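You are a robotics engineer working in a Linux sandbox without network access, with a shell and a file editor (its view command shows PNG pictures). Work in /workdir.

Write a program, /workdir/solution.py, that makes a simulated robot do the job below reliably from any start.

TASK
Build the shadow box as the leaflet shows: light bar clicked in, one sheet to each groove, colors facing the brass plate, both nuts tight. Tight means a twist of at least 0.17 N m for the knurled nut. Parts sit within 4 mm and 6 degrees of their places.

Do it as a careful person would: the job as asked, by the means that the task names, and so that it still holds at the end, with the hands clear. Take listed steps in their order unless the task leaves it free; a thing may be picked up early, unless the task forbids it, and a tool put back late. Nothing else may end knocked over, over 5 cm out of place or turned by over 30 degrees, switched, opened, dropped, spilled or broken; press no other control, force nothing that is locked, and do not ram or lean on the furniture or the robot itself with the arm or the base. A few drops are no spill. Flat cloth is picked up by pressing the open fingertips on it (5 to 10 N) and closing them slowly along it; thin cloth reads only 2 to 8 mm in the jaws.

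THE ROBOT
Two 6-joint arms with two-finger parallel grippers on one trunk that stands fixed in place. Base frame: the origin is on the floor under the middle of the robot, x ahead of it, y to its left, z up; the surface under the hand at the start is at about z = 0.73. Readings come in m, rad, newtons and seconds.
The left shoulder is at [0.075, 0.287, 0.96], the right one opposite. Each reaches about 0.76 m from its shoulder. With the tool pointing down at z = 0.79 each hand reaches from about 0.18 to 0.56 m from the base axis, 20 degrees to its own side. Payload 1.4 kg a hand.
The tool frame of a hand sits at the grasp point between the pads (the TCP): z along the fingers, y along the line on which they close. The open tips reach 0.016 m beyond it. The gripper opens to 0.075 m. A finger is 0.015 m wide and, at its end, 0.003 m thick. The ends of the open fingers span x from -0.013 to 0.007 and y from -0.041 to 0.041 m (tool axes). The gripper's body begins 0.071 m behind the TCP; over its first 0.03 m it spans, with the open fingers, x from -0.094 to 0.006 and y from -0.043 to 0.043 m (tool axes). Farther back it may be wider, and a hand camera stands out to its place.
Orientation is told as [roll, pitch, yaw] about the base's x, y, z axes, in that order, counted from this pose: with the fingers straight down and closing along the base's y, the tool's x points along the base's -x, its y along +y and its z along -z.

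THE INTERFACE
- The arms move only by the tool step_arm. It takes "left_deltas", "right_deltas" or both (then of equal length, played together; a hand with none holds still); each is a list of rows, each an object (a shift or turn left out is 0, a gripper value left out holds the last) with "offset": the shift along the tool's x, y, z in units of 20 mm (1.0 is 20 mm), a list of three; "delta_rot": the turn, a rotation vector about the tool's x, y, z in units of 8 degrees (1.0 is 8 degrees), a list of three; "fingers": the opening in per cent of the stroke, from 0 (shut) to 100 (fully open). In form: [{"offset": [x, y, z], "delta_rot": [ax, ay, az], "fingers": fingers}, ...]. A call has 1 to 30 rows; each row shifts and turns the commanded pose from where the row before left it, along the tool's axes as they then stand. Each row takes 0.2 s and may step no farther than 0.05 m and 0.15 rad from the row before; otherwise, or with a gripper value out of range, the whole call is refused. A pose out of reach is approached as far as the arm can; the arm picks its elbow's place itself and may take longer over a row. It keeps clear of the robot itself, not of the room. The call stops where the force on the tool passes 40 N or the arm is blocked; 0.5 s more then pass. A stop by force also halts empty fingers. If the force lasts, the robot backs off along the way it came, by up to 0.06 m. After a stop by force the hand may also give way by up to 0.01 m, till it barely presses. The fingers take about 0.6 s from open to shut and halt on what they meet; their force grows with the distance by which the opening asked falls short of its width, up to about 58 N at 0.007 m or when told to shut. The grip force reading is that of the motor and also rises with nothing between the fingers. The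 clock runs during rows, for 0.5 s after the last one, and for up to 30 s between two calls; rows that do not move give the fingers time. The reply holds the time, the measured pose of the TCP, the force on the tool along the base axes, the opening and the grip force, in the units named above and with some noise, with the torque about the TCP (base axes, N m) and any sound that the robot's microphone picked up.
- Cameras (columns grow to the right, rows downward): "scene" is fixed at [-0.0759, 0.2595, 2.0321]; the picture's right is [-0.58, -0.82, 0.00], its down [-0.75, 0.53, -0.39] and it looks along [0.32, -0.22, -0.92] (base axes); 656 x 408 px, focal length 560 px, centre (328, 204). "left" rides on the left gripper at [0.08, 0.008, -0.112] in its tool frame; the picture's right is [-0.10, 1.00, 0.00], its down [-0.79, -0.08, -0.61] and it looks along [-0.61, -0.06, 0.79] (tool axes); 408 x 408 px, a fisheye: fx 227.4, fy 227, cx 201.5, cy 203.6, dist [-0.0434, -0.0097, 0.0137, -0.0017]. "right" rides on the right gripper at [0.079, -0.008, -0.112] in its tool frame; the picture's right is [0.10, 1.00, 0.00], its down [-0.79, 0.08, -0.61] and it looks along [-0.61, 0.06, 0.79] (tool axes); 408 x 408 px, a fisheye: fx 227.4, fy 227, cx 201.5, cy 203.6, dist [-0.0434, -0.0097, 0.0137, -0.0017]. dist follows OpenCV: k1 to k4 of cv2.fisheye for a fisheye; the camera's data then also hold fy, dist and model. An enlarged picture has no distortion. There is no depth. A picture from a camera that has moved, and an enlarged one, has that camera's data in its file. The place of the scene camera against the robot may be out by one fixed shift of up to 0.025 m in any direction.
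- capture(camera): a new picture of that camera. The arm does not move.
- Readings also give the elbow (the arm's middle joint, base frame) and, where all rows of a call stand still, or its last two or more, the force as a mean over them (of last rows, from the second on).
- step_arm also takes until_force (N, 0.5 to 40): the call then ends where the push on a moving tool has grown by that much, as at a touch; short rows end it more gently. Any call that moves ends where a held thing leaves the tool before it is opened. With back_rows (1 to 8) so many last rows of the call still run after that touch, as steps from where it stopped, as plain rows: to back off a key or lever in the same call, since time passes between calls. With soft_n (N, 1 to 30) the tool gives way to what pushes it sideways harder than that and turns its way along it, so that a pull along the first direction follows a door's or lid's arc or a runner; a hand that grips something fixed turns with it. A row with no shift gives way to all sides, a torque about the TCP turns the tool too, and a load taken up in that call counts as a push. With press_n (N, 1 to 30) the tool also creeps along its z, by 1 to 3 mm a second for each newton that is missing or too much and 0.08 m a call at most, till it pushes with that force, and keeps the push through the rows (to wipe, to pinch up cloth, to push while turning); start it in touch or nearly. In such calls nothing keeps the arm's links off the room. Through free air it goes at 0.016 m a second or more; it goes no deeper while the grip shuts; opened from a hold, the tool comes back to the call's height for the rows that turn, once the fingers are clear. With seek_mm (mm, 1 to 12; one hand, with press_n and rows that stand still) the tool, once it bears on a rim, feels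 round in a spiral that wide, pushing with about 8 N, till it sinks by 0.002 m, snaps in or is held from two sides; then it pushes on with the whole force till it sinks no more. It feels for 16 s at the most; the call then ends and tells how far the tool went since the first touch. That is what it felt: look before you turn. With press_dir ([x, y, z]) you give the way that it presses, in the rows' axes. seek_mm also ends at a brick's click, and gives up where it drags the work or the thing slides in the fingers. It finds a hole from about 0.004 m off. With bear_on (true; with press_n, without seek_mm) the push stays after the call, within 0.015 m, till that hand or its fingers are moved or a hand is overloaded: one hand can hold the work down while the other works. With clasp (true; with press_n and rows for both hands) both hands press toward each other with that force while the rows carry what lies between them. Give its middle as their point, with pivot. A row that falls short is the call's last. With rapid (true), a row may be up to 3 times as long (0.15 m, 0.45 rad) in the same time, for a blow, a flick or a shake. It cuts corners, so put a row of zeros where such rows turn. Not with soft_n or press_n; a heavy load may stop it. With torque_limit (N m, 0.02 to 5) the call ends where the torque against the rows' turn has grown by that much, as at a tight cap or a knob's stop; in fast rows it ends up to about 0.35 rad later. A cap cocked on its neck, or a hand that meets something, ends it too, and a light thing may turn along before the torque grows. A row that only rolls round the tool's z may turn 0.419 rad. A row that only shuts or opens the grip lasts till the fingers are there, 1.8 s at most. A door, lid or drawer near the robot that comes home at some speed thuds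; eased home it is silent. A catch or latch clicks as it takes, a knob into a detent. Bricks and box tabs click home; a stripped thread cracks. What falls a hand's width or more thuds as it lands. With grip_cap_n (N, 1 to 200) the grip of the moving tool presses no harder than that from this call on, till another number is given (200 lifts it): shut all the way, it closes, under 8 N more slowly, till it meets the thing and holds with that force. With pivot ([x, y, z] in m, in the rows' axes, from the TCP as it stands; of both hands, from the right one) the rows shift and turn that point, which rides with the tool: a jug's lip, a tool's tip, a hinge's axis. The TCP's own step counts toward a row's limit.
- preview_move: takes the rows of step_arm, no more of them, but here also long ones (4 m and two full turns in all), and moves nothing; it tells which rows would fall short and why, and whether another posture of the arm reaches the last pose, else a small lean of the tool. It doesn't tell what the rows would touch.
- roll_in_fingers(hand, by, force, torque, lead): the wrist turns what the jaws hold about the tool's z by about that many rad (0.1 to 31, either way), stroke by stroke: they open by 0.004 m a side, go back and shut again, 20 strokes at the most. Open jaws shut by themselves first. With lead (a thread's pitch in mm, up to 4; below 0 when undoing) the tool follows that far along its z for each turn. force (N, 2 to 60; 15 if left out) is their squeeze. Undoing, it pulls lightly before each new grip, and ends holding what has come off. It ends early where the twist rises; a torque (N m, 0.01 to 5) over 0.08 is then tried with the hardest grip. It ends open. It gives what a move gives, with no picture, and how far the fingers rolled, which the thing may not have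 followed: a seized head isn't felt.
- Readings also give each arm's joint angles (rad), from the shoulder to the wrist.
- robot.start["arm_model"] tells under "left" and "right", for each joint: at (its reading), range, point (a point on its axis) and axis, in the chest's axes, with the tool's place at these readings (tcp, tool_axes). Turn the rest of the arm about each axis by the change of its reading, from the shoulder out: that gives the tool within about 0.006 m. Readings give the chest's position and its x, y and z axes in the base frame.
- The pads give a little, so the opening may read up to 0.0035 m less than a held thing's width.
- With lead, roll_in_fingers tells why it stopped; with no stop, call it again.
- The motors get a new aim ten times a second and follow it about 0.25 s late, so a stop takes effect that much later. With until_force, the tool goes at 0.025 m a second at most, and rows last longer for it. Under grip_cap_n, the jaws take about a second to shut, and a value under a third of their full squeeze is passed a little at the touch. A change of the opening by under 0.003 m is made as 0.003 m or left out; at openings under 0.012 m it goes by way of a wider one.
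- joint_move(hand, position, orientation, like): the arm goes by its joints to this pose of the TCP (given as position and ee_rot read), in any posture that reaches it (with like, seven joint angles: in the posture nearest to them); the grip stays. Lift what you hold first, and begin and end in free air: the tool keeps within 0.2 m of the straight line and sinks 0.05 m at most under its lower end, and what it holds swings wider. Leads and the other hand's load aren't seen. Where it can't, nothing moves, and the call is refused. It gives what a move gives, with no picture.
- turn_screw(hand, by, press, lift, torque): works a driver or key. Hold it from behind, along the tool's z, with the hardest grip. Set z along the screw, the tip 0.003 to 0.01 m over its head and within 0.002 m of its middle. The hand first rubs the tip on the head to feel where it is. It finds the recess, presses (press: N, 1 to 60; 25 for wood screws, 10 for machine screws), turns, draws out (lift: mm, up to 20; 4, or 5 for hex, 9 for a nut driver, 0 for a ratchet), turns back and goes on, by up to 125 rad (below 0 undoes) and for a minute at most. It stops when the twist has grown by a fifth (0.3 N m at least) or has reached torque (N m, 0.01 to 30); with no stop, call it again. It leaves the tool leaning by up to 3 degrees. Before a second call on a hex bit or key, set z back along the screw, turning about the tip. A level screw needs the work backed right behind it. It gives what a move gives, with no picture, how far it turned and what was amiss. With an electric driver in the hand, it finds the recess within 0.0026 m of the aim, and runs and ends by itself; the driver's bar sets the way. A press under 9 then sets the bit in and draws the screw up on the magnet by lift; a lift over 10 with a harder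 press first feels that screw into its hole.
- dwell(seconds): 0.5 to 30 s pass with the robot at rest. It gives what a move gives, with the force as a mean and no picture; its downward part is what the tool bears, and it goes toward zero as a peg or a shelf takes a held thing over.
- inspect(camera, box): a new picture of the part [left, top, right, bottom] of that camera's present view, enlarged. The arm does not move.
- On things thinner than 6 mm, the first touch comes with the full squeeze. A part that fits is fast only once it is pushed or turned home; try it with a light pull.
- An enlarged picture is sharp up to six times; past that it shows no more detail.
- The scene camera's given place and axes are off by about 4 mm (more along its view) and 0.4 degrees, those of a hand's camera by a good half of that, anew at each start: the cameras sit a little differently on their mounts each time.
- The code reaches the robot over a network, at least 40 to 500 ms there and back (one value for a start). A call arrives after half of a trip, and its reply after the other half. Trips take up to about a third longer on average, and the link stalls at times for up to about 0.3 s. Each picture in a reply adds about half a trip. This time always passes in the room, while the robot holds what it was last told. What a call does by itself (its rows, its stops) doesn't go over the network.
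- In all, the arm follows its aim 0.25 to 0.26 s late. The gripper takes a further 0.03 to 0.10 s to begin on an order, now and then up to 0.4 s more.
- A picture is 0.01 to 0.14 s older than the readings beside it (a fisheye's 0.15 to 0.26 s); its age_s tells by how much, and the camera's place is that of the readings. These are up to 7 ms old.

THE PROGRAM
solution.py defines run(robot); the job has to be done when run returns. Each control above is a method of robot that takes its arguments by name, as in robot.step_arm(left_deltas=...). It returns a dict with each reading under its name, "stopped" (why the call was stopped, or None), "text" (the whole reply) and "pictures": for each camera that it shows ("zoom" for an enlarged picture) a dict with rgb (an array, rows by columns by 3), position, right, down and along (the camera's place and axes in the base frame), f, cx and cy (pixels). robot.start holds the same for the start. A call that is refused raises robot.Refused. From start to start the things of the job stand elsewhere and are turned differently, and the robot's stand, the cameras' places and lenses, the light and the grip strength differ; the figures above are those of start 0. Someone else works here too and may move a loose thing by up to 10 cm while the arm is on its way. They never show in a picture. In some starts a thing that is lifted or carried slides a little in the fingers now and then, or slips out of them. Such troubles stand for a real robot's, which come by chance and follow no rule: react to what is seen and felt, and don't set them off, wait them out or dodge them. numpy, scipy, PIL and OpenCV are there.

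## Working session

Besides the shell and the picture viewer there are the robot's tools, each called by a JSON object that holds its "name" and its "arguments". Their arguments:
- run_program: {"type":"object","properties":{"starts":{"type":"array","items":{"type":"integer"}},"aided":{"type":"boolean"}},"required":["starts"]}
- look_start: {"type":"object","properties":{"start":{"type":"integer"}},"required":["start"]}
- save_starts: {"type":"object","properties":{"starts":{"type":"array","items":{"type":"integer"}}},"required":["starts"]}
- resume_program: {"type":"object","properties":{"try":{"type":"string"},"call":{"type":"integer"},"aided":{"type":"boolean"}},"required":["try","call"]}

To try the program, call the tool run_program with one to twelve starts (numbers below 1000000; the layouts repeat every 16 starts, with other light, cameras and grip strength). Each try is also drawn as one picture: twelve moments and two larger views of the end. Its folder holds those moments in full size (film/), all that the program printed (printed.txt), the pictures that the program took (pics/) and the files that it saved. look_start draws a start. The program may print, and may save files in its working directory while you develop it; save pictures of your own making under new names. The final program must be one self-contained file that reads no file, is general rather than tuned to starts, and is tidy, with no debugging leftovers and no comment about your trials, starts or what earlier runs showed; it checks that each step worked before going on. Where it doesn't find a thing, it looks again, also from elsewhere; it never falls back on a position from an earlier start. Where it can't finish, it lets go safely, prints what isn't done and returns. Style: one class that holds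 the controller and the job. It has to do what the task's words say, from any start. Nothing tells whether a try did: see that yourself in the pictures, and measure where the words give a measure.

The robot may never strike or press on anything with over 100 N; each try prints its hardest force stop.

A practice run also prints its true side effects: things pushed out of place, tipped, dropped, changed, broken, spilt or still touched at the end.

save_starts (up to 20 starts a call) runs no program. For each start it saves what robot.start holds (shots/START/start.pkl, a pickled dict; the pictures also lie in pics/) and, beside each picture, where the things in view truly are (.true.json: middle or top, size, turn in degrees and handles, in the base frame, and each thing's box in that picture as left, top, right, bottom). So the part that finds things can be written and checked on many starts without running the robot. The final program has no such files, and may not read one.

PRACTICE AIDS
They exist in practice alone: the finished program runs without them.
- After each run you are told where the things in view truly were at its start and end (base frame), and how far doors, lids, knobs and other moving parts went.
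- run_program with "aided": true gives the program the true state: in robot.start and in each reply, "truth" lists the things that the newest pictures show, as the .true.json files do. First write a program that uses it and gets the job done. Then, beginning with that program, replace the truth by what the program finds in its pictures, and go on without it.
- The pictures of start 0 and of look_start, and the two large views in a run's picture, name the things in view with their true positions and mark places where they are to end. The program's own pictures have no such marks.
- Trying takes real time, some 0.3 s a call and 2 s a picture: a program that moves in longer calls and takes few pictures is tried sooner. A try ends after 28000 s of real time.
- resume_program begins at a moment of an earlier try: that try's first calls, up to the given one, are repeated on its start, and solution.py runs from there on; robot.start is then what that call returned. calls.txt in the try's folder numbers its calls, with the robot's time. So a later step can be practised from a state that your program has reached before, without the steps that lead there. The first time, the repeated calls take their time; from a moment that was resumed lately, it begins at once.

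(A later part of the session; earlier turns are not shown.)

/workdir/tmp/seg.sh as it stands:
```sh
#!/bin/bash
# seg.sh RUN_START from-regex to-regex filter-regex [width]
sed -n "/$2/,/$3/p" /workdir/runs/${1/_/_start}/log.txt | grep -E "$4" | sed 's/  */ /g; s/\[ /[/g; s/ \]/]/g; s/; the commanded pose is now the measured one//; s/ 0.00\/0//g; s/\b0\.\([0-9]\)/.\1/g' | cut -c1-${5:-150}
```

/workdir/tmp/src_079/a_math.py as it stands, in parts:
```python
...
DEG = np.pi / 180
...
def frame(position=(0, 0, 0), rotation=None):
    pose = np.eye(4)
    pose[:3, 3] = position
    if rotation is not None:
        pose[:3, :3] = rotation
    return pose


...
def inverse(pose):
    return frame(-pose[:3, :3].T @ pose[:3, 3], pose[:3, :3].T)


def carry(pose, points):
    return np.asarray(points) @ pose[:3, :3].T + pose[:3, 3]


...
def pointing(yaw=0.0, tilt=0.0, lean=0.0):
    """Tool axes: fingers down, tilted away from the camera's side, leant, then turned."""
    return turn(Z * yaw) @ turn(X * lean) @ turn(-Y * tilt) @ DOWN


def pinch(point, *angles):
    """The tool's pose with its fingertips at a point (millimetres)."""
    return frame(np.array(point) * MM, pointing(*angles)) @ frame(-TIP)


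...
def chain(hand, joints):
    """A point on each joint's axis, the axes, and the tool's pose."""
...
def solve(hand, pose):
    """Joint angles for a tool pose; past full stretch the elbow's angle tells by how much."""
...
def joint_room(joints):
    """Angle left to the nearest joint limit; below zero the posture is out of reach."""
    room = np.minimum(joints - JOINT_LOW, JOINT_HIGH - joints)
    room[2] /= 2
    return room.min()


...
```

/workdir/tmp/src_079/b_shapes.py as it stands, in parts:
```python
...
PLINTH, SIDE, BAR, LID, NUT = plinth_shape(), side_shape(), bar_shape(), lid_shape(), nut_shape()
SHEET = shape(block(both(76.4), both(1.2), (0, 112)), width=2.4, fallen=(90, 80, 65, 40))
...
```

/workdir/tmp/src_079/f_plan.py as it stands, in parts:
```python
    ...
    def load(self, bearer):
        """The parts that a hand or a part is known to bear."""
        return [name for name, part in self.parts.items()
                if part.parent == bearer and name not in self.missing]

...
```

View /workdir/tmp/m.png

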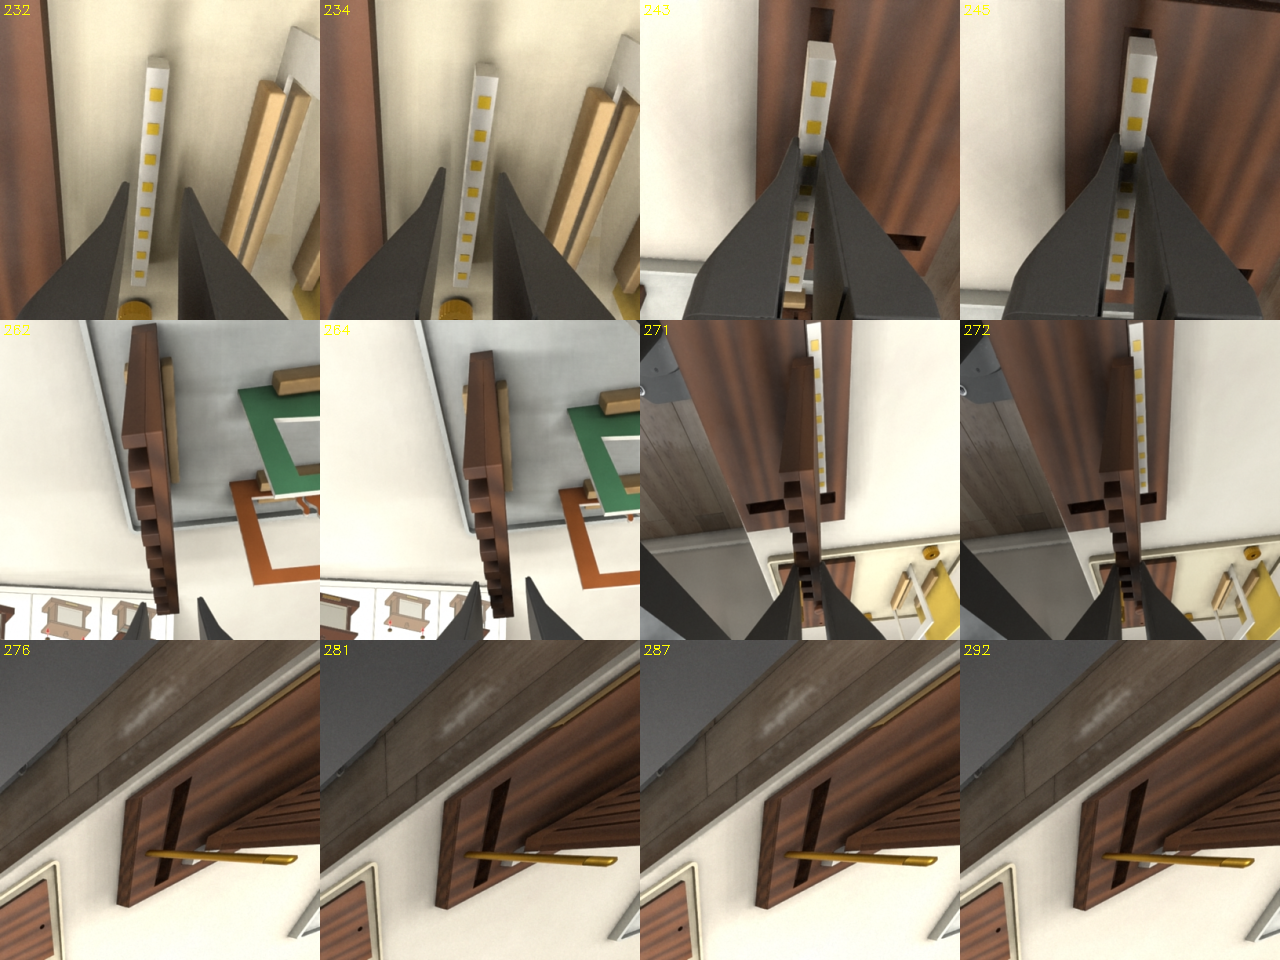

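```bash
cd /workdir; cat src/f_plan.py; sed -n '/def play/,$p' src/e_motion.py; dev/build.sh $'STOP=5\nPEEK=False'
```

```text
    # ------------------------------------------------------------ keeping clear

    def things(self):
        """The shapes of both hands and of all parts."""
        forms = {hand: hand_shape(round(arm.gap / MM)) for hand, arm in self.arms.items()}
        forms.update({name: part.form for name, part in self.parts.items()
                      if not self.missing & {name, part.parent}})
        return forms

    def load(self, bearer):
        """The parts that a hand or a part is known to bear."""
        return [name for name, part in self.parts.items()
                if part.parent == bearer and name not in self.missing]

    def gauge(self, hand, gap=None, ignore=(), laden=True):
        """A function that tells how much room the arm has, beyond its doubt, at some readings."""
        other, load = OTHER[hand], self.load(hand)
        links = arm_points(other, self.arms[other].joints)
        fixed = [*self.furniture, *zip(links - GIRTH[:, None], links + GIRTH[:, None])]
        if self.missing & set(BASES):
            fixed.append([(0, -2, 0), (2, 2, TABLE + 0.18)])
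        world = [(np.eye(4), np.array(fixed))]
        for name, form in self.things().items():
            if name not in (hand, *load, *ignore):
                growth = np.array([[-0.02], [0.02]]) * (name == other)
                world.append((inverse(self.where(name)), form.boxes + growth))
        body = [hand_shape(round((self.arms[hand].gap if gap is None else gap) / MM)).skin]
        body += [carry(self.parts[name].pose, self.parts[name].form.skin) for name in load if laden]
        body = np.vstack(body)
        margins = np.r_[0.5 * MM + 0.04 * np.linalg.norm(body - TIP, axis=1), GIRTH]

        def clearance(joints):
            tool = self.true_tool(hand, joints)[0]
            points = np.vstack([carry(tool, body), arm_points(hand, joints)])
            upper_arm = np.linspace(shoulder(hand) - 0.04 * Z, chain(hand, joints)[0][2], 6)
            least = min(0.03, cdist(points[:len(body):5], upper_arm).min() - 0.063)
            for back, boxes in world:
                own = carry(back, points)
                near = outside(own, boxes[:, 0].min(0), boxes[:, 1].max(0)) < margins + least
                if near.any():
                    gaps = outside(own[near, None], boxes[:, 0], boxes[:, 1]).min(1)
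                    least = min(least, (gaps - margins[near]).min())
            return least
        return clearance

    def best_pose(self, hand, options, gap=None, ignore=(), spare=0.0):
        """Of options (cost, poses to be reached), the number of the one with the most room."""
        clearance = self.gauge(hand, gap, ignore, laden=False)
        postures = [[self.joints_for(hand, pose) for pose in poses] for _, poses in options]
        costs = [cost + strain(joints) for (cost, _), joints in zip(options, postures)]
        best, least = None, np.inf
        for number in np.argsort(costs):
            cost = costs[number]
            for joints in postures[number]:
                if cost < least:
                    cost += np.exp((spare - clearance(joints)) / (2 * MM))
            if cost < least:
                best, least = number, cost
        return best, least

    def route(self, hand, goal):
        """Postures that lead to the goal through free air, from a lazily checked road map."""
        start, clearance = self.arms[hand].joints, self.gauge(hand)
        ends = [(chain(hand, joints)[2], clearance(joints)) for joints in (start, goal)]

        def free(joints):
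            tool = chain(hand, joints)[2]
            needs = [room + 0.15 * np.linalg.norm(tool[:3, 3] - pose[:3, 3]) for pose, room in ends]
            return clearance(joints) > min(12 * MM, *needs) - 1.5 * MM

        nodes, checked = [start, goal], {}
        for count in (0, 20, 60, 200):
            for share in self.rng.uniform(-0.4, 1.4, count).clip(0, 1):
                pose = chain(hand, start + share * (goal - start))[2]
                pose[:3, 3] += Z * self.rng.uniform(0, 0.16)
                pose[:3, 3] += self.rng.normal(size=3) * self.rng.uniform(0, 0.08)
                joints = solve(hand, pose).clip(JOINT_LOW + 0.05, JOINT_HIGH - 0.05)
                if free(joints):
                    nodes.append(joints)
            lengths = np.linalg.norm(np.array(nodes)[:, None] - nodes, axis=2) + 0.05
            for _ in range(3 * count + 1):
                for (a, b), passable in checked.items():
                    lengths[a, b] *= passable
                before = dijkstra(lengths, indices=1, return_predecessors=True)[1]
                if before[0] < 0:
                    break
                way = [0]
                while way[-1] != 1:
                    way.append(before[way[-1]])
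                for a, b in zip(way, way[1:]):
                    if (a, b) not in checked:
                        steps = np.linspace(nodes[a], nodes[b], int(lengths[a, b] / 0.035) + 2)
                        checked[a, b] = checked[b, a] = all(map(free, self.rng.permutation(steps)))
                    if not checked[a, b]:
                        break
                else:
                    return [nodes[k] for k in way[1:]]
        raise Setback(f"the {hand} arm finds no free way")

    def come_clear(self, hand):
        """Draws a hand that is in among things straight up, as far as it needs and reaches."""
        clearance, start = self.gauge(hand), self.where(hand)
        for height in np.arange(0, 0.16, 0.01):
            joints = self.posture(hand, lifted(start, height))
            if clearance(joints) > 0 or joint_room(joints) < 0.03:
                break
        if height > 0:
            self.glide(hand, lifted(start, height))

    def travel(self, hand, pose):
        goal = self.posture(hand, pose).clip(JOINT_LOW + 0.02, JOINT_HIGH - 0.02)
        if self.gauge(hand)(goal) < -0.02:
            raise Setback(f"something is in the {hand} arm's way")
        if abs(goal - self.arms[hand].joints).max() > 0.03:
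            self.come_clear(hand)
            self.swing(hand, *self.route(hand, goal))

    def park(self, hand):
        side = HANDS[hand]
        self.travel(hand, frame((0.21, 0.44 * side, 1.02), pointing(40 * DEG * side, 10 * DEG)))

    def stand_back(self, hand):
        with suppress(Setback):
            self.park(hand)

    def park_both(self):
        for hand in HANDS:
            self.park(hand)

    def watch(self, hand, points, yaws):
        """Sets a free hand's camera to see some points, facing one of these ways if it can."""
        arm, options = self.arms[hand], []
        self.grip(hand, 0.075)
        tilts, distances = (0, 15, 30, 45), (0.23, 0.29, 0.36)
        for (rank, yaw), tilt, distance in product(enumerate(yaws), tilts, distances):
            target = arm.mount[:3, 3] + distance * turn(-Y * 22 * DEG) @ Z
            pose = frame(points.mean(0), pointing(yaw * DEG, tilt * DEG)) @ frame(-target)
            if self.reaches(hand, pose, 0):
                eye = carry(pose, arm.mount[:3, 3])
                hidden = np.mean(screened(TRUNK, points, eye) | ~self.in_sight(points, eye, hand))
                options.append((5 * hidden + 0.1 * rank + 4 * distance - tilt / 100, [pose]))
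        for _ in range(min(4, len(options))):
            number, cost = self.best_pose(hand, options, spare=0.012)
            if cost > 8:
                break
            pose = options.pop(number)[1][0]
            with suppress(Setback):
                self.travel(hand, pose)
            if np.linalg.norm(twist_of(inverse(self.where(hand)) @ pose)) < 0.12:
                return True
        return False
    def play(self, hand, path, free=True, push=0 * Z, **limits):
        """Passes through joint readings, one a row, leading the soft joints by what they lag."""
        arm, rows = self.arms[hand], []
        start = arm.joints
        pushes = np.linspace(arm.push, push, min(len(path), 3) + 1)[1:]
        if free:
            arm.wish, arm.way = start, np.zeros(6)
        for count, joints in enumerate([*path, path[-1]]):
            arm.way, arm.wish = (arm.way + (joints - arm.wish) / 0.002).clip(-1, 1), joints
            arm.push = pushes[min(count, len(pushes) - 1)]
            give = screws(hand, joints)[:3].T @ arm.push / STIFFNESS
            aim = joints + lag_terms(hand, joints, arm.way, arm.anchor) @ arm.lag + give
            aim = aim.clip(JOINT_LOW - 0.05, JOINT_HIGH - 0.005)
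            rows += self.rows_to(hand, chain(hand, aim)[2])
        for k in range(0, len(rows), 30):
            self.note(self.robot.step_arm(**{hand + "_deltas": rows[k:k + 30]}, **limits))
            if self.reply["stopped"] or "out of reach" in self.reply["text"]:
                self.lose_aim(hand)
                reason = self.reply["stopped"] or "out of reach"
                raise Setback(f"the {hand} arm has stopped: {reason}")
        if free:
            if np.linalg.norm((chain(hand, arm.wish)[2] - arm.read)[:3, 3]) > 12 * MM:
                if np.linalg.norm(arm.force) > 8:
                    raise Setback(f"something holds the {hand} arm back")
                arm.trust += np.diag(LAG_SPREAD ** 2)
            self.learn_lag(hand, np.linalg.norm(arm.joints - start))

    def lose_aim(self, hand):
        """The robot has cut a move short, and aims the arm at about where it stands."""
        arm = self.arms[hand]
        self.stand(arm)
        self.unlearn(hand, OFFSET, 0.0, LAG_SPREAD[OFFSET] * np.repeat([2, 4], 3))
        if not self.reply["stopped"]:
            lag = lag_terms(hand, arm.joints, arm.way, arm.anchor) @ arm.lag
            arm.aim = chain(hand, arm.joints + lag)[2]

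    @staticmethod
    def stand(arm):
        arm.aim, arm.anchor, arm.wish = arm.read, arm.read[:3, 3], arm.joints
        arm.way, arm.push = np.zeros(6), np.zeros(3)

    def unlearn(self, hand, terms, value, doubt):
        arm, terms = self.arms[hand], np.arange(len(LAG_SPREAD))[terms]
        arm.lag[terms] = value
        arm.trust[terms] = arm.trust[:, terms] = 0
        arm.trust[terms, terms] = doubt ** 2

    def learn_lag(self, hand, way_gone):
        """Each joint that has just slid shows how far it lags."""
        arm = self.arms[hand]
        moved = np.eye(len(arm.lag))
        moved[OFFSET, OFFSET] = adjoint(frame(arm.anchor - arm.read[:3, 3]))
        arm.lag, arm.trust = moved @ arm.lag, moved @ arm.trust @ moved.T
        arm.anchor = arm.read[:3, 3]
        slid = abs(arm.way) == 1
        terms = lag_terms(hand, arm.joints, arm.way, arm.anchor)[slid]
        surprise = (solve(hand, arm.aim) - arm.joints)[slid] - terms @ arm.lag
        scatter = terms[:, OFFSET] * AIM_SCATTER
        arm.trust += np.diag(LAG_DRIFT ** 2) * (0.2 + min(way_gone / 0.3, 2))
        noise = scatter @ scatter.T + np.eye(slid.sum()) * 0.0012 ** 2
        expected = terms @ arm.trust @ terms.T + noise
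        expected *= max(1, surprise @ np.linalg.solve(expected, surprise) / 15)
        gain = np.linalg.solve(expected, terms @ arm.trust).T
        arm.lag += gain @ surprise
        arm.trust -= gain @ terms @ arm.trust

    def glide(self, hand, *poses, pace=0.012, free=True, **options):
        """Moves the tool along straight lines; in contact it goes on from its last aim."""
        arm, path = self.arms[hand], []
        last = self.true_tool(hand, arm.joints if free else arm.wish)[0]
        for pose in poses:
            step = twist_of(inverse(last) @ pose)
            length = max(np.linalg.norm(step[:3]), 0.25 * np.linalg.norm(step[3:]), 1e-6)
            shares = np.linspace(0, 1, int(length / pace) + 2)[1:]
            if free and pose is poses[-1]:
                easing = 1 - np.array([6, 3, 1.2, 0.3]) * MM / length
                shares = np.union1d(shares, easing[easing > 1 - shares[0]])
            path += [self.posture(hand, between(last, pose, share)) for share in shares]
            last = pose
        self.play(hand, path, free, **options)

    def swing(self, hand, *postures, pace=0.1):
        """Moves by the joints, starting and ending each leg gently."""
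        path = [self.arms[hand].joints]
        for goal in postures:
            count = int(np.linalg.norm(goal - path[-1]) / pace) + 3
            speeds = np.minimum(np.minimum(np.arange(count) + 1, count - np.arange(count)), 3)
            path += list(path[-1] + np.outer(np.cumsum(speeds) / speeds.sum(), goal - path[-1]))
        self.play(hand, path[1:])

    def grip(self, hand, gap, **options):
        rows = [{"fingers": float(np.clip(gap / 0.075 * 100, 0, 100))}]
        self.note(self.robot.step_arm(**{hand + "_deltas": rows}, **options))
        return self.arms[hand].gap
built
```

{"name": "run_program", "arguments": {"starts": [153,154], "aided": true}}

```text
start 153: the program ran to its end; ended at 457 s after 259 calls; force stops 0; side effects: none; picture: runs/080_start153/film.png
truly, at the start (base frame, m): shadow box plinth middle [0.303, 0.01, 0.813], turned -6.0 degrees; grooved side middle [0.235, 0.195, 0.801], turned -90.0 degrees; grooved side middle [0.385, 0.195, 0.801], turned -90.0 degrees; rabbit paper-cut middle [0.312, 0.328, 0.791], turned -90.0 degrees; cat paper-cut middle [0.436, 0.328, 0.791], turned -90.0 degrees; squirrel paper-cut middle [0.188, 0.328, 0.791], turned -90.0 degrees; fir paper-cut middle [0.374, 0.328, 0.791], turned -90.0 degrees; moon paper-cut middle [0.249, 0.328, 0.791], turned -90.0 degrees; front pane middle [0.385, -0.288, 0.791], turned -90.0 degrees; back board middle [0.435, -0.289, 0.791], turned -90.0 degrees; shadow box lid middle [0.222, -0.287, 0.753], turned -90.0 degrees; light bar middle [0.315, -0.265, 0.739], turned 87.0 degrees; knurled nut middle [0.431, -0.402, 0.742], turned -17.0 degrees; knurled nut middle [0.328, -0.389, 0.742], turned 90.0 degrees; woodwork tray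 middle [0.305, -0.288, 0.742], turned -90.0 degrees; paper-cut tray middle [0.31, 0.29, 0.742], turned -90.0 degrees
truly, at the end (base frame, m): shadow box plinth middle [0.276, 0.005, 0.813], turned -89.0 degrees; grooved side middle [0.275, 0.083, 0.805], turned -89.0 degrees; grooved side middle [0.277, -0.073, 0.805], turned 91.0 degrees; rabbit paper-cut middle [0.312, 0.328, 0.791], turned -90.0 degrees; cat paper-cut middle [0.436, 0.328, 0.791], turned -90.0 degrees; squirrel paper-cut middle [0.188, 0.328, 0.791], turned -90.0 degrees; fir paper-cut middle [0.374, 0.328, 0.791], turned -90.0 degrees; moon paper-cut middle [0.249, 0.328, 0.791], turned -90.0 degrees; front pane middle [0.385, -0.288, 0.791], turned -90.0 degrees; back board middle [0.435, -0.289, 0.791], turned -90.0 degrees; shadow box lid middle [0.222, -0.287, 0.753], turned -90.0 degrees; light bar middle [0.311, 0.006, 0.762], turned -89.0 degrees; knurled nut middle [0.431, -0.402, 0.742], turned -17.0 degrees; knurled nut middle [0.328, -0.389, 0.742], turned 90.0 degrees; paper-cut tray middle [0.31, 0.29, 0.742], turned -90.0 degrees; shadow box leaflet middle [0.591, 0.046, 0.863], turned -94.0 degrees
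The shadow box is built.

start 154: the program ran to its end; ended at 467 s after 309 calls; force stops 0; side effects: none; picture: runs/080_start154/film.png
truly, at the start (base frame, m): shadow box plinth middle [0.48, -0.045, 0.813], turned 77.0 degrees; grooved side middle [0.385, 0.145, 0.801], turned -90.0 degrees; grooved side middle [0.535, 0.145, 0.801], turned -90.0 degrees; rabbit paper-cut middle [0.462, 0.278, 0.791], turned -90.0 degrees; cat paper-cut middle [0.586, 0.278, 0.791], turned -90.0 degrees; squirrel paper-cut middle [0.338, 0.278, 0.791], turned -90.0 degrees; fir paper-cut middle [0.524, 0.278, 0.791], turned -90.0 degrees; moon paper-cut middle [0.399, 0.278, 0.791], turned -90.0 degrees; front pane middle [0.539, -0.35, 0.791], turned -90.0 degrees; back board middle [0.589, -0.35, 0.791], turned -90.0 degrees; shadow box lid middle [0.377, -0.35, 0.753], turned -90.0 degrees; light bar middle [0.484, -0.35, 0.744], turned -90.0 degrees; knurled nut middle [0.559, -0.242, 0.742], turned -30.0 degrees; knurled nut middle [0.484, -0.451, 0.742], turned 90.0 degrees; woodwork tray middle [0.46, -0.35, 0.742], turned -90.0 degrees; paper-cut tray middle [0.46, 0.24, 0.742], turned -90.0 degrees
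truly, at the end (base frame, m): shadow box plinth middle [0.33, -0.032, 0.813], turned -90.0 degrees; grooved side middle [0.33, 0.046, 0.805], turned -90.0 degrees; grooved side middle [0.33, -0.11, 0.805], turned 90.0 degrees; rabbit paper-cut middle [0.462, 0.278, 0.791], turned -90.0 degrees; cat paper-cut middle [0.586, 0.278, 0.791], turned -90.0 degrees; squirrel paper-cut middle [0.338, 0.278, 0.791], turned -90.0 degrees; fir paper-cut middle [0.524, 0.278, 0.791], turned -90.0 degrees; moon paper-cut middle [0.399, 0.278, 0.791], turned -90.0 degrees; front pane middle [0.504, -0.353, 0.791], turned -90.0 degrees; back board middle [0.554, -0.353, 0.791], turned -90.0 degrees; shadow box lid middle [0.342, -0.353, 0.753], turned -90.0 degrees; light bar middle [0.365, -0.032, 0.762], turned 90.0 degrees; knurled nut middle [0.524, -0.245, 0.742], turned -30.0 degrees; knurled nut middle [0.45, -0.454, 0.742], turned 90.0 degrees; paper-cut tray middle [0.46, 0.24, 0.742], turned -90.0 degrees; woodwork tray middle [0.425, -0.353, 0.742], turned -90.0 degrees
The shadow box is built.
```

```bash
cd /workdir && cat > solution.py <<'E'
def run(robot):
    s = robot.start
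    print(s['text'][:700])
    for k in range(3):
        r = robot.capture(camera='scene' if k != 1 else 'left')
        print(r['t'], r['left_finger_gap'], r['left_position'], [(t['name'], t['centre'], t.get('yaw'), t.get('tilt')) for t in r['truth'] if 'side' in t['name'] or 'plinth' in t['name']])
E
```

```text
(no output)
```

{"name": "resume_program", "arguments": {"try": "079_start154", "call": 236, "aided": true}}

```text
start 154: the program crashed; ended at 323 s after 1 calls; force stops 0; side effects: shadow side1 is still touched; picture: runs/081_start154/film.png
truly, at the start (base frame, m): shadow box plinth middle [0.48, -0.045, 0.813], turned 77.0 degrees; grooved side middle [0.385, 0.145, 0.801], turned -90.0 degrees; grooved side middle [0.535, 0.145, 0.801], turned -90.0 degrees; rabbit paper-cut middle [0.462, 0.278, 0.791], turned -90.0 degrees; cat paper-cut middle [0.586, 0.278, 0.791], turned -90.0 degrees; squirrel paper-cut middle [0.338, 0.278, 0.791], turned -90.0 degrees; fir paper-cut middle [0.524, 0.278, 0.791], turned -90.0 degrees; moon paper-cut middle [0.399, 0.278, 0.791], turned -90.0 degrees; front pane middle [0.539, -0.35, 0.791], turned -90.0 degrees; back board middle [0.589, -0.35, 0.791], turned -90.0 degrees; shadow box lid middle [0.377, -0.35, 0.753], turned -90.0 degrees; light bar middle [0.484, -0.35, 0.744], turned -90.0 degrees; knurled nut middle [0.559, -0.242, 0.742], turned -30.0 degrees; knurled nut middle [0.484, -0.451, 0.742], turned 90.0 degrees; woodwork tray middle [0.46, -0.35, 0.742], turned -90.0 degrees; paper-cut tray middle [0.46, 0.24, 0.742], turned -90.0 degrees
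truly, at the end (base frame, m): shadow box plinth middle [0.326, -0.033, 0.813], turned -90.0 degrees; grooved side middle [0.385, 0.145, 0.801], turned -90.0 degrees; grooved side middle [0.346, -0.037, 0.837], turned 180.0 degrees; rabbit paper-cut middle [0.462, 0.278, 0.791], turned -90.0 degrees; cat paper-cut middle [0.586, 0.278, 0.791], turned -90.0 degrees; squirrel paper-cut middle [0.338, 0.278, 0.791], turned -90.0 degrees; fir paper-cut middle [0.524, 0.278, 0.791], turned -90.0 degrees; moon paper-cut middle [0.399, 0.278, 0.791], turned -90.0 degrees; front pane middle [0.509, -0.354, 0.791], turned -91.0 degrees; back board middle [0.56, -0.354, 0.791], turned -91.0 degrees; shadow box lid middle [0.348, -0.352, 0.753], turned -91.0 degrees; light bar middle [0.361, -0.033, 0.762], turned 90.0 degrees; knurled nut middle [0.531, -0.246, 0.742], turned -31.0 degrees; knurled nut middle [0.454, -0.454, 0.742], turned 89.0 degrees; paper-cut tray middle [0.46, 0.24, 0.742], turned -90.0 degrees; woodwork tray middle [0.431, -0.353, 0.742], turned -91.0 degrees
1.38 times; it has an f, cx and cy of its own
Traceback (most recent call last):
  File "solution.py", line 6, in run
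    print(r['t'], r['left_finger_gap'], r['left_position'], [(t['name'], t['centre'], t.get('yaw'), t.get('tilt')) for t in r['truth'] if 'side' in t['name'] or 'plinth' in t['name']])
          ~^^^^^
KeyError: 't'
```

{"name": "resume_program", "arguments": {"try": "079_start154", "call": 237, "aided": true}}

```text
start 154: the program crashed; ended at 326 s after 1 calls; force stops 0; side effects: shadow side1 is still touched; picture: runs/082_start154/film.png
truly, at the start (base frame, m): shadow box plinth middle [0.48, -0.045, 0.813], turned 77.0 degrees; grooved side middle [0.385, 0.145, 0.801], turned -90.0 degrees; grooved side middle [0.535, 0.145, 0.801], turned -90.0 degrees; rabbit paper-cut middle [0.462, 0.278, 0.791], turned -90.0 degrees; cat paper-cut middle [0.586, 0.278, 0.791], turned -90.0 degrees; squirrel paper-cut middle [0.338, 0.278, 0.791], turned -90.0 degrees; fir paper-cut middle [0.524, 0.278, 0.791], turned -90.0 degrees; moon paper-cut middle [0.399, 0.278, 0.791], turned -90.0 degrees; front pane middle [0.539, -0.35, 0.791], turned -90.0 degrees; back board middle [0.589, -0.35, 0.791], turned -90.0 degrees; shadow box lid middle [0.377, -0.35, 0.753], turned -90.0 degrees; light bar middle [0.484, -0.35, 0.744], turned -90.0 degrees; knurled nut middle [0.559, -0.242, 0.742], turned -30.0 degrees; knurled nut middle [0.484, -0.451, 0.742], turned 90.0 degrees; woodwork tray middle [0.46, -0.35, 0.742], turned -90.0 degrees; paper-cut tray middle [0.46, 0.24, 0.742], turned -90.0 degrees
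truly, at the end (base frame, m): shadow box plinth middle [0.326, -0.033, 0.813], turned -90.0 degrees; grooved side middle [0.385, 0.145, 0.801], turned -90.0 degrees; grooved side middle [0.344, -0.036, 0.836], turned 180.0 degrees; rabbit paper-cut middle [0.462, 0.278, 0.791], turned -90.0 degrees; cat paper-cut middle [0.586, 0.278, 0.791], turned -90.0 degrees; squirrel paper-cut middle [0.338, 0.278, 0.791], turned -90.0 degrees; fir paper-cut middle [0.524, 0.278, 0.791], turned -90.0 degrees; moon paper-cut middle [0.399, 0.278, 0.791], turned -90.0 degrees; front pane middle [0.509, -0.354, 0.791], turned -91.0 degrees; back board middle [0.56, -0.354, 0.791], turned -91.0 degrees; shadow box lid middle [0.348, -0.352, 0.753], turned -91.0 degrees; light bar middle [0.361, -0.033, 0.762], turned 90.0 degrees; knurled nut middle [0.531, -0.246, 0.742], turned -31.0 degrees; knurled nut middle [0.454, -0.454, 0.742], turned 89.0 degrees; paper-cut tray middle [0.46, 0.24, 0.742], turned -90.0 degrees; woodwork tray middle [0.431, -0.353, 0.742], turned -91.0 degrees
t: 325.5
left_position: [0.3325, -0.0582, 0.9216]
left_ee_rot: [0.032, -0.421, -1.574]
left_force: [-0.6, 0.0, -0.3]
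left_torque: [0.01, -0.02, -0.02]
left_finger_gap: 0.0132
left_grip_force: 50.0
left_joint angles: [0.89, 0.51, 0.0, 1.419, 0.859, 1.333, -0.635]
left_elbow: [0.1539, 0.184, 1.1899]
right_position: [0.2283, -0.4408, 1.0251]
right_ee_rot: [-0.014, -0.209, -0.759]
right_force: [0.2, -1.1, 0.3]
right_torque: [0.03, -0.01, 0.04]
right_finger_gap: 0.0139
right_grip_force: 0.0
right_joint angles: [-0.688, -0.208, 0.0, 1.815, 1.326, 1.6, 0.068]
right_elbow: [0.033, -0.278, 1.2179]
left joints allow a turn about the tool's z of: [1.396, -2.793]
chest position: [0.0001, 0.0001, 0.9601]
Traceback (most recent call last):
  File "solution.py", line 6, in run
    print(r['t'], r['left_finger_gap'], r['left_position'], [(t['name'], t['centre'], t.get('yaw'), t.get('tilt')) for t in r['truth'] if 'side' in t['name'] or 'plinth' in t['name']])
          ~^^^^^
KeyError: 't'
```

```bash
cd /workdir && cat > solution.py <<'E'
def run(robot):
    s = robot.start
    print({k: s.get(k) for k in ('t', 'stopped', 'left_position', 'left_ee_rot', 'left_finger_gap', 'right_position')})
    r = robot.capture(camera='scene')
    print([(t['name'], t['centre'], t.get('yaw'), t.get('tilt')) for t in r['truth'] if 'side' in t['name'] or 'plinth' in t['name']])
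E
```

```text
(no output)
```

{"name": "resume_program", "arguments": {"try": "079_start154", "call": 238, "aided": true}}

```text
start 154: the program ran to its end; ended at 327 s after 1 calls; force stops 0; side effects: shadow side1 is still touched; picture: runs/083_start154/film.png
truly, at the start (base frame, m): shadow box plinth middle [0.48, -0.045, 0.813], turned 77.0 degrees; grooved side middle [0.385, 0.145, 0.801], turned -90.0 degrees; grooved side middle [0.535, 0.145, 0.801], turned -90.0 degrees; rabbit paper-cut middle [0.462, 0.278, 0.791], turned -90.0 degrees; cat paper-cut middle [0.586, 0.278, 0.791], turned -90.0 degrees; squirrel paper-cut middle [0.338, 0.278, 0.791], turned -90.0 degrees; fir paper-cut middle [0.524, 0.278, 0.791], turned -90.0 degrees; moon paper-cut middle [0.399, 0.278, 0.791], turned -90.0 degrees; front pane middle [0.539, -0.35, 0.791], turned -90.0 degrees; back board middle [0.589, -0.35, 0.791], turned -90.0 degrees; shadow box lid middle [0.377, -0.35, 0.753], turned -90.0 degrees; light bar middle [0.484, -0.35, 0.744], turned -90.0 degrees; knurled nut middle [0.559, -0.242, 0.742], turned -30.0 degrees; knurled nut middle [0.484, -0.451, 0.742], turned 90.0 degrees; woodwork tray middle [0.46, -0.35, 0.742], turned -90.0 degrees; paper-cut tray middle [0.46, 0.24, 0.742], turned -90.0 degrees
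truly, at the end (base frame, m): shadow box plinth middle [0.326, -0.033, 0.813], turned -90.0 degrees; grooved side middle [0.385, 0.145, 0.801], turned -90.0 degrees; grooved side middle [0.344, -0.036, 0.836], turned 180.0 degrees; rabbit paper-cut middle [0.462, 0.278, 0.791], turned -90.0 degrees; cat paper-cut middle [0.586, 0.278, 0.791], turned -90.0 degrees; squirrel paper-cut middle [0.338, 0.278, 0.791], turned -90.0 degrees; fir paper-cut middle [0.524, 0.278, 0.791], turned -90.0 degrees; moon paper-cut middle [0.399, 0.278, 0.791], turned -90.0 degrees; front pane middle [0.509, -0.354, 0.791], turned -91.0 degrees; back board middle [0.56, -0.354, 0.791], turned -91.0 degrees; shadow box lid middle [0.348, -0.352, 0.753], turned -91.0 degrees; light bar middle [0.361, -0.033, 0.762], turned 90.0 degrees; knurled nut middle [0.531, -0.246, 0.742], turned -31.0 degrees; knurled nut middle [0.454, -0.454, 0.742], turned 89.0 degrees; paper-cut tray middle [0.46, 0.24, 0.742], turned -90.0 degrees; woodwork tray middle [0.431, -0.353, 0.742], turned -91.0 degrees
{'t': 326.5, 'stopped': None, 'left_position': [0.3325, -0.0582, 0.9216], 'left_ee_rot': [0.032, -0.422, -1.574], 'left_finger_gap': 0.0132, 'right_position': [0.2288, -0.4403, 1.025]}
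[('shadow box plinth', [0.326, -0.033, 0.813], -90.0, 0), ('grooved side', [0.385, 0.145, 0.801], -90.0, 0), ('grooved side', [0.344, -0.036, 0.836], 180.0, 5)]
```

{"name": "resume_program", "arguments": {"try": "079_start154", "call": 233, "aided": true}}

```text
start 154: the program ran to its end; ended at 317 s after 1 calls; force stops 0; side effects: shadow side1 is still touched; picture: runs/084_start154/film.png
truly, at the start (base frame, m): shadow box plinth middle [0.48, -0.045, 0.813], turned 77.0 degrees; grooved side middle [0.385, 0.145, 0.801], turned -90.0 degrees; grooved side middle [0.535, 0.145, 0.801], turned -90.0 degrees; rabbit paper-cut middle [0.462, 0.278, 0.791], turned -90.0 degrees; cat paper-cut middle [0.586, 0.278, 0.791], turned -90.0 degrees; squirrel paper-cut middle [0.338, 0.278, 0.791], turned -90.0 degrees; fir paper-cut middle [0.524, 0.278, 0.791], turned -90.0 degrees; moon paper-cut middle [0.399, 0.278, 0.791], turned -90.0 degrees; front pane middle [0.539, -0.35, 0.791], turned -90.0 degrees; back board middle [0.589, -0.35, 0.791], turned -90.0 degrees; shadow box lid middle [0.377, -0.35, 0.753], turned -90.0 degrees; light bar middle [0.484, -0.35, 0.744], turned -90.0 degrees; knurled nut middle [0.559, -0.242, 0.742], turned -30.0 degrees; knurled nut middle [0.484, -0.451, 0.742], turned 90.0 degrees; woodwork tray middle [0.46, -0.35, 0.742], turned -90.0 degrees; paper-cut tray middle [0.46, 0.24, 0.742], turned -90.0 degrees
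truly, at the end (base frame, m): shadow box plinth middle [0.329, -0.033, 0.813], turned -90.0 degrees; grooved side middle [0.385, 0.145, 0.801], turned -90.0 degrees; grooved side middle [0.537, 0.145, 0.826], turned -90.0 degrees; rabbit paper-cut middle [0.462, 0.278, 0.791], turned -90.0 degrees; cat paper-cut middle [0.586, 0.278, 0.791], turned -90.0 degrees; squirrel paper-cut middle [0.338, 0.278, 0.791], turned -90.0 degrees; fir paper-cut middle [0.524, 0.278, 0.791], turned -90.0 degrees; moon paper-cut middle [0.399, 0.278, 0.791], turned -90.0 degrees; front pane middle [0.509, -0.354, 0.791], turned -91.0 degrees; back board middle [0.56, -0.354, 0.791], turned -91.0 degrees; shadow box lid middle [0.348, -0.352, 0.753], turned -91.0 degrees; light bar middle [0.364, -0.033, 0.762], turned 90.0 degrees; knurled nut middle [0.531, -0.246, 0.742], turned -31.0 degrees; knurled nut middle [0.454, -0.454, 0.742], turned 89.0 degrees; paper-cut tray middle [0.46, 0.24, 0.742], turned -90.0 degrees; shadow box leaflet middle [0.77, -0.08, 0.863], turned -102.0 degrees
{'t': 316.8, 'stopped': None, 'left_position': [0.5496, 0.1408, 0.9104], 'left_ee_rot': [-0.056, -0.389, 0.037], 'left_finger_gap': 0.0132, 'right_position': [0.2286, -0.4409, 1.0252]}
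[('shadow box plinth', [0.329, -0.033, 0.813], -90.0, 0), ('grooved side', [0.385, 0.145, 0.801], -90.0, 0), ('grooved side', [0.537, 0.145, 0.826], -90.0, 0)]
```

{"name": "resume_program", "arguments": {"try": "079_start154", "call": 232, "aided": true}}

```text
start 154: the program ran to its end; ended at 314 s after 1 calls; force stops 0; side effects: shadow side1 is still touched; picture: runs/085_start154/film.png
truly, at the start (base frame, m): shadow box plinth middle [0.48, -0.045, 0.813], turned 77.0 degrees; grooved side middle [0.385, 0.145, 0.801], turned -90.0 degrees; grooved side middle [0.535, 0.145, 0.801], turned -90.0 degrees; rabbit paper-cut middle [0.462, 0.278, 0.791], turned -90.0 degrees; cat paper-cut middle [0.586, 0.278, 0.791], turned -90.0 degrees; squirrel paper-cut middle [0.338, 0.278, 0.791], turned -90.0 degrees; fir paper-cut middle [0.524, 0.278, 0.791], turned -90.0 degrees; moon paper-cut middle [0.399, 0.278, 0.791], turned -90.0 degrees; front pane middle [0.539, -0.35, 0.791], turned -90.0 degrees; back board middle [0.589, -0.35, 0.791], turned -90.0 degrees; shadow box lid middle [0.377, -0.35, 0.753], turned -90.0 degrees; light bar middle [0.484, -0.35, 0.744], turned -90.0 degrees; knurled nut middle [0.559, -0.242, 0.742], turned -30.0 degrees; knurled nut middle [0.484, -0.451, 0.742], turned 90.0 degrees; woodwork tray middle [0.46, -0.35, 0.742], turned -90.0 degrees; paper-cut tray middle [0.46, 0.24, 0.742], turned -90.0 degrees
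truly, at the end (base frame, m): shadow box plinth middle [0.329, -0.033, 0.813], turned -90.0 degrees; grooved side middle [0.385, 0.145, 0.801], turned -90.0 degrees; grooved side middle [0.535, 0.144, 0.801], turned -90.0 degrees; rabbit paper-cut middle [0.462, 0.278, 0.791], turned -90.0 degrees; cat paper-cut middle [0.586, 0.278, 0.791], turned -90.0 degrees; squirrel paper-cut middle [0.338, 0.278, 0.791], turned -90.0 degrees; fir paper-cut middle [0.524, 0.278, 0.791], turned -90.0 degrees; moon paper-cut middle [0.399, 0.278, 0.791], turned -90.0 degrees; front pane middle [0.509, -0.354, 0.791], turned -91.0 degrees; back board middle [0.56, -0.354, 0.791], turned -91.0 degrees; shadow box lid middle [0.348, -0.352, 0.753], turned -91.0 degrees; light bar middle [0.364, -0.033, 0.762], turned 90.0 degrees; knurled nut middle [0.531, -0.246, 0.742], turned -31.0 degrees; knurled nut middle [0.454, -0.454, 0.742], turned 89.0 degrees; paper-cut tray middle [0.46, 0.24, 0.742], turned -90.0 degrees; shadow box leaflet middle [0.77, -0.08, 0.863], turned -102.0 degrees
{'t': 314.1, 'stopped': None, 'left_position': [0.5517, 0.1401, 0.8599], 'left_ee_rot': [-0.054, -0.389, 0.035], 'left_finger_gap': 0.0136, 'right_position': [0.2287, -0.4409, 1.0253]}
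[('shadow box plinth', [0.329, -0.033, 0.813], -90.0, 0), ('grooved side', [0.385, 0.145, 0.801], -90.0, 0), ('grooved side', [0.535, 0.144, 0.801], -90.0, 0)]
```

```bash
cd /workdir && tmp/seg.sh 080_154 'light bar: checkpoint' 'right side: checkpoint' 'move|see|grip|rel' 150 | head -24; python3 - <<'E'
import json,glob
for n in (262,264,271,272):
    j=json.load(open(f'runs/079_start154/pics/{n}_zoom.json')); print(n,j['position'],j['along'])
E
```

```text
 move#233 right rows 22 at [206 -440 1020] lag [-3.9 .3 .2 -.7 -0. -.2] F [1.6 .9 .4] Tz .04 gap 13.9
 grip left 26.0 -> 26.5 (0 N)
 move#235 left rows 20 at [537 140 899] lag [-1.1 -.1 3.8 -.2 .1 .1] F [-2.7 .6 -.9] Tz -.03 gap 26.5
 see[98] left q0.75/.76 n293 s1.1 right side [2.9 2.1 -.9] [.12 .23 .07] 
 move#237 left rows 7 at [538 136 878] lag [-.9 -.2 -3.5 .4 .3 .2] F [.2 .1 .4] Tz -.01 gap 26.5
 see[99] left q0.84 n216 s0.4 right side [0. -.1 -0.] [0. .04 -0.] 
 move#239 left rows 8 at [540 137 859] lag [.6 .8 -.6 -.1 -.1 0.] F [-.6 -1. .7] Tz .01 gap 26.5
 grip left .0 -> 13.6 (50 N)
 move#241 left rows 1 at [539 138 859] lag [-.5 -.1 .7 .1 .1 0.] F [-2.5 1.3 -1.2] Tz .02 gap 13.6
 move#242 left rows 9 at [540 137 909] lag [.3 -.6 -.5 -.1 .1 -.1] F [.2 -.8 -1.2] Tz -.01 gap 13.6
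 move#243 left rows 15 at [317 -54 911] lag [.8 .6 -3.9 .7 .2 -0.] F [1.8 -1. -1.1] Tz .03 gap 13.6
 see[100] left q0.43/.44/.51/.39/.49/.44/.40/.34/.46/.33/.33/.29 n470 s2.1 right side [-.2 10. -6.8] [5.68 .07 0.]; plinth [2.3 -2.4 .8] [-.18 -.04 -.
 rel [-2.7 5.6 23.4] [4.97 .06 .21]
 move#245 left rows 6 at [315 -58 889] lag [-.7 .6 -1.9 .1 .4 -.1] F [.2 .1 -.7] Tz -.01 gap 13.6
 move#246 left rows 5 at [315 -58 883] lag [-1.3 .4 1.2 .3 .1 -0.] F [2. -2.2 3.9] Tz -.06 gap 13.6
 move#247 left rows 1 at [315 -58 883] lag [.4 .2 .6 -.1 0. .1] F [1.4 -1.5 -.2] Tz .02 gap 13.6
 grip left 26.0 -> 25.6 (0 N)
 move#249 left rows 8 at [315 -56 926] lag [.6 .8 3.5 -.2 -.2 0.] F [.3 -.4 -.5] Tz .00 gap 25.6
 move#250 left rows 23 at [208 441 1018] lag [-2.6 .5 -2. -.2 -.1 -.1] F [.7 -.2 .2] Tz -.01 gap 25.6
 grip right 26.0 -> 25.8 (0 N)
 move#252 right rows 23 at [317 -16 916] lag [.5 2.2 -1.1 .2 -.1 .1] F [-.4 -2.6 -.9] Tz -.04 gap 25.8
 see[101] right q0.71/.78 n250 s3.1 right side [5.6 -1.2 -.1] [-.05 -1.63 -.17] 
 rel [-.2 -1.1 .1] [-0. -0. -.16]
 move#254 right rows 7 at [318 -18 906] lag [.7 -1. 2. -.3 -0. .2] F [-.1 .5 2.] Tz -.04 gap 25.8
262 [0.4406, 0.1526, 0.9721] [0.8706, -0.0721, -0.4867]
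264 [0.4359, 0.1501, 0.9566] [0.8649, -0.0721, -0.4969]
271 [0.337, 0.0581, 0.9919] [-0.0377, -0.8825, -0.4688]
272 [0.3368, 0.0581, 0.9918] [-0.0385, -0.8823, -0.4691]
```

```bash
cd /workdir && grep -n -A8 "^def pinch" src/*.py; sed -n '/def posture/,/def play/p' src/e_motion.py; cat src/[a-y]_*.py > /tmp/mod.py; cd /tmp && python3 - <<'E'
from mod import *
for z in (1.02,1.03,1.04,1.05,1.06):
    for tilt in (10,15,20):
        p=frame((0.21,0.44,z),pointing(40*DEG,tilt*DEG)); j=solve('left',p); print(z,tilt,round(joint_room(j),3),np.round(chain('left',j)[2][:3,3],3))
for f,g in ((SIDE,pinch((0,21,110),90*DEG,0)),(SHEET,pinch((0,0,100),0,0))):
    print(carry(frame((0.21,0.44,1.02),pointing(40*DEG,10*DEG))@inverse(g),f.corners)[:,2].min())
print(carry(frame((0.21,0.44,1.02),pointing(40*DEG,10*DEG))@inverse(pinch((0,21,110),90*DEG,20*DEG)),SIDE.corners)[:,2].min())
E
```

```text
src/a_math.py:129:def pinch(point, *angles):
src/a_math.py-130-    """The tool's pose with its fingertips at a point (millimetres)."""
src/a_math.py-131-    return frame(np.array(point) * MM, pointing(*angles)) @ frame(-TIP)
src/a_math.py-132-
src/a_math.py-133-
src/a_math.py-134-def swivel(point, vector):
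src/a_math.py-135-    return frame(point) @ spin(vector) @ frame(-point)
src/a_math.py-136-
src/a_math.py-137-
    def posture(self, hand, pose):
        """Like joints_for; at the wrist's limit the tool leans about its tips or load's foot."""
        feet = [self.parts[name].pose[:3, 3] for name in self.load(hand)]
        pivot = carry(pose, [*feet, TIP][0])
        axis = unit(np.cross(pose[:3, 3] - shoulder(hand), Z))
        for lean in np.arange(0, 10, 0.2) * DEG:
            joints = self.joints_for(hand, swivel(pivot, axis * lean) @ pose)
            if joints[3] < JOINT_HIGH[3] - 0.035:
                break
        if joint_room(joints) < -0.1:
            raise Setback(f"the {hand} arm does not reach there")
        return joints

    def reaches(self, hand, pose, room):
        return joint_room(self.joints_for(hand, pose)) > room

    def first_reached(self, hand, poses, room):
        return next((pose for pose in poses if self.reaches(hand, pose, room)), poses[-1])

    def rows_to(self, hand, aim):
        arm = self.arms[hand]
        step = twist_of(inverse(arm.aim) @ aim)
        count = int(max(np.linalg.norm(step[:3]) / 0.049, np.linalg.norm(step[3:]) / 0.148)) + 1
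        arm.aim = aim
        return [{"offset": list(turn(-step[3:] * k / count) @ step[:3] / count / 0.02),
                 "delta_rot": list(step[3:] / count / (8 * DEG))} for k in range(count)]

    def play(self, hand, path, free=True, push=0 * Z, **limits):
1.02 10 0.191 [0.21 0.44 1.02]
1.02 15 0.258 [0.21 0.44 1.02]
1.02 20 0.326 [0.21 0.44 1.02]
1.03 10 0.152 [0.21 0.44 1.03]
1.03 15 0.22 [0.21 0.44 1.03]
1.03 20 0.289 [0.21 0.44 1.03]
1.04 10 0.113 [0.21 0.44 1.04]
1.04 15 0.182 [0.21 0.44 1.04]
1.04 20 0.252 [0.21 0.44 1.04]
1.05 10 0.074 [0.21 0.44 1.05]
1.05 15 0.144 [0.21 0.44 1.05]
1.05 20 0.215 [0.21 0.44 1.05]
1.06 10 0.035 [0.21 0.44 1.06]
1.06 15 0.106 [0.21 0.44 1.06]
1.06 20 0.177 [0.21 0.44 1.06]
0.8835852025061098
0.8924955798768305
0.8908784259681208
```

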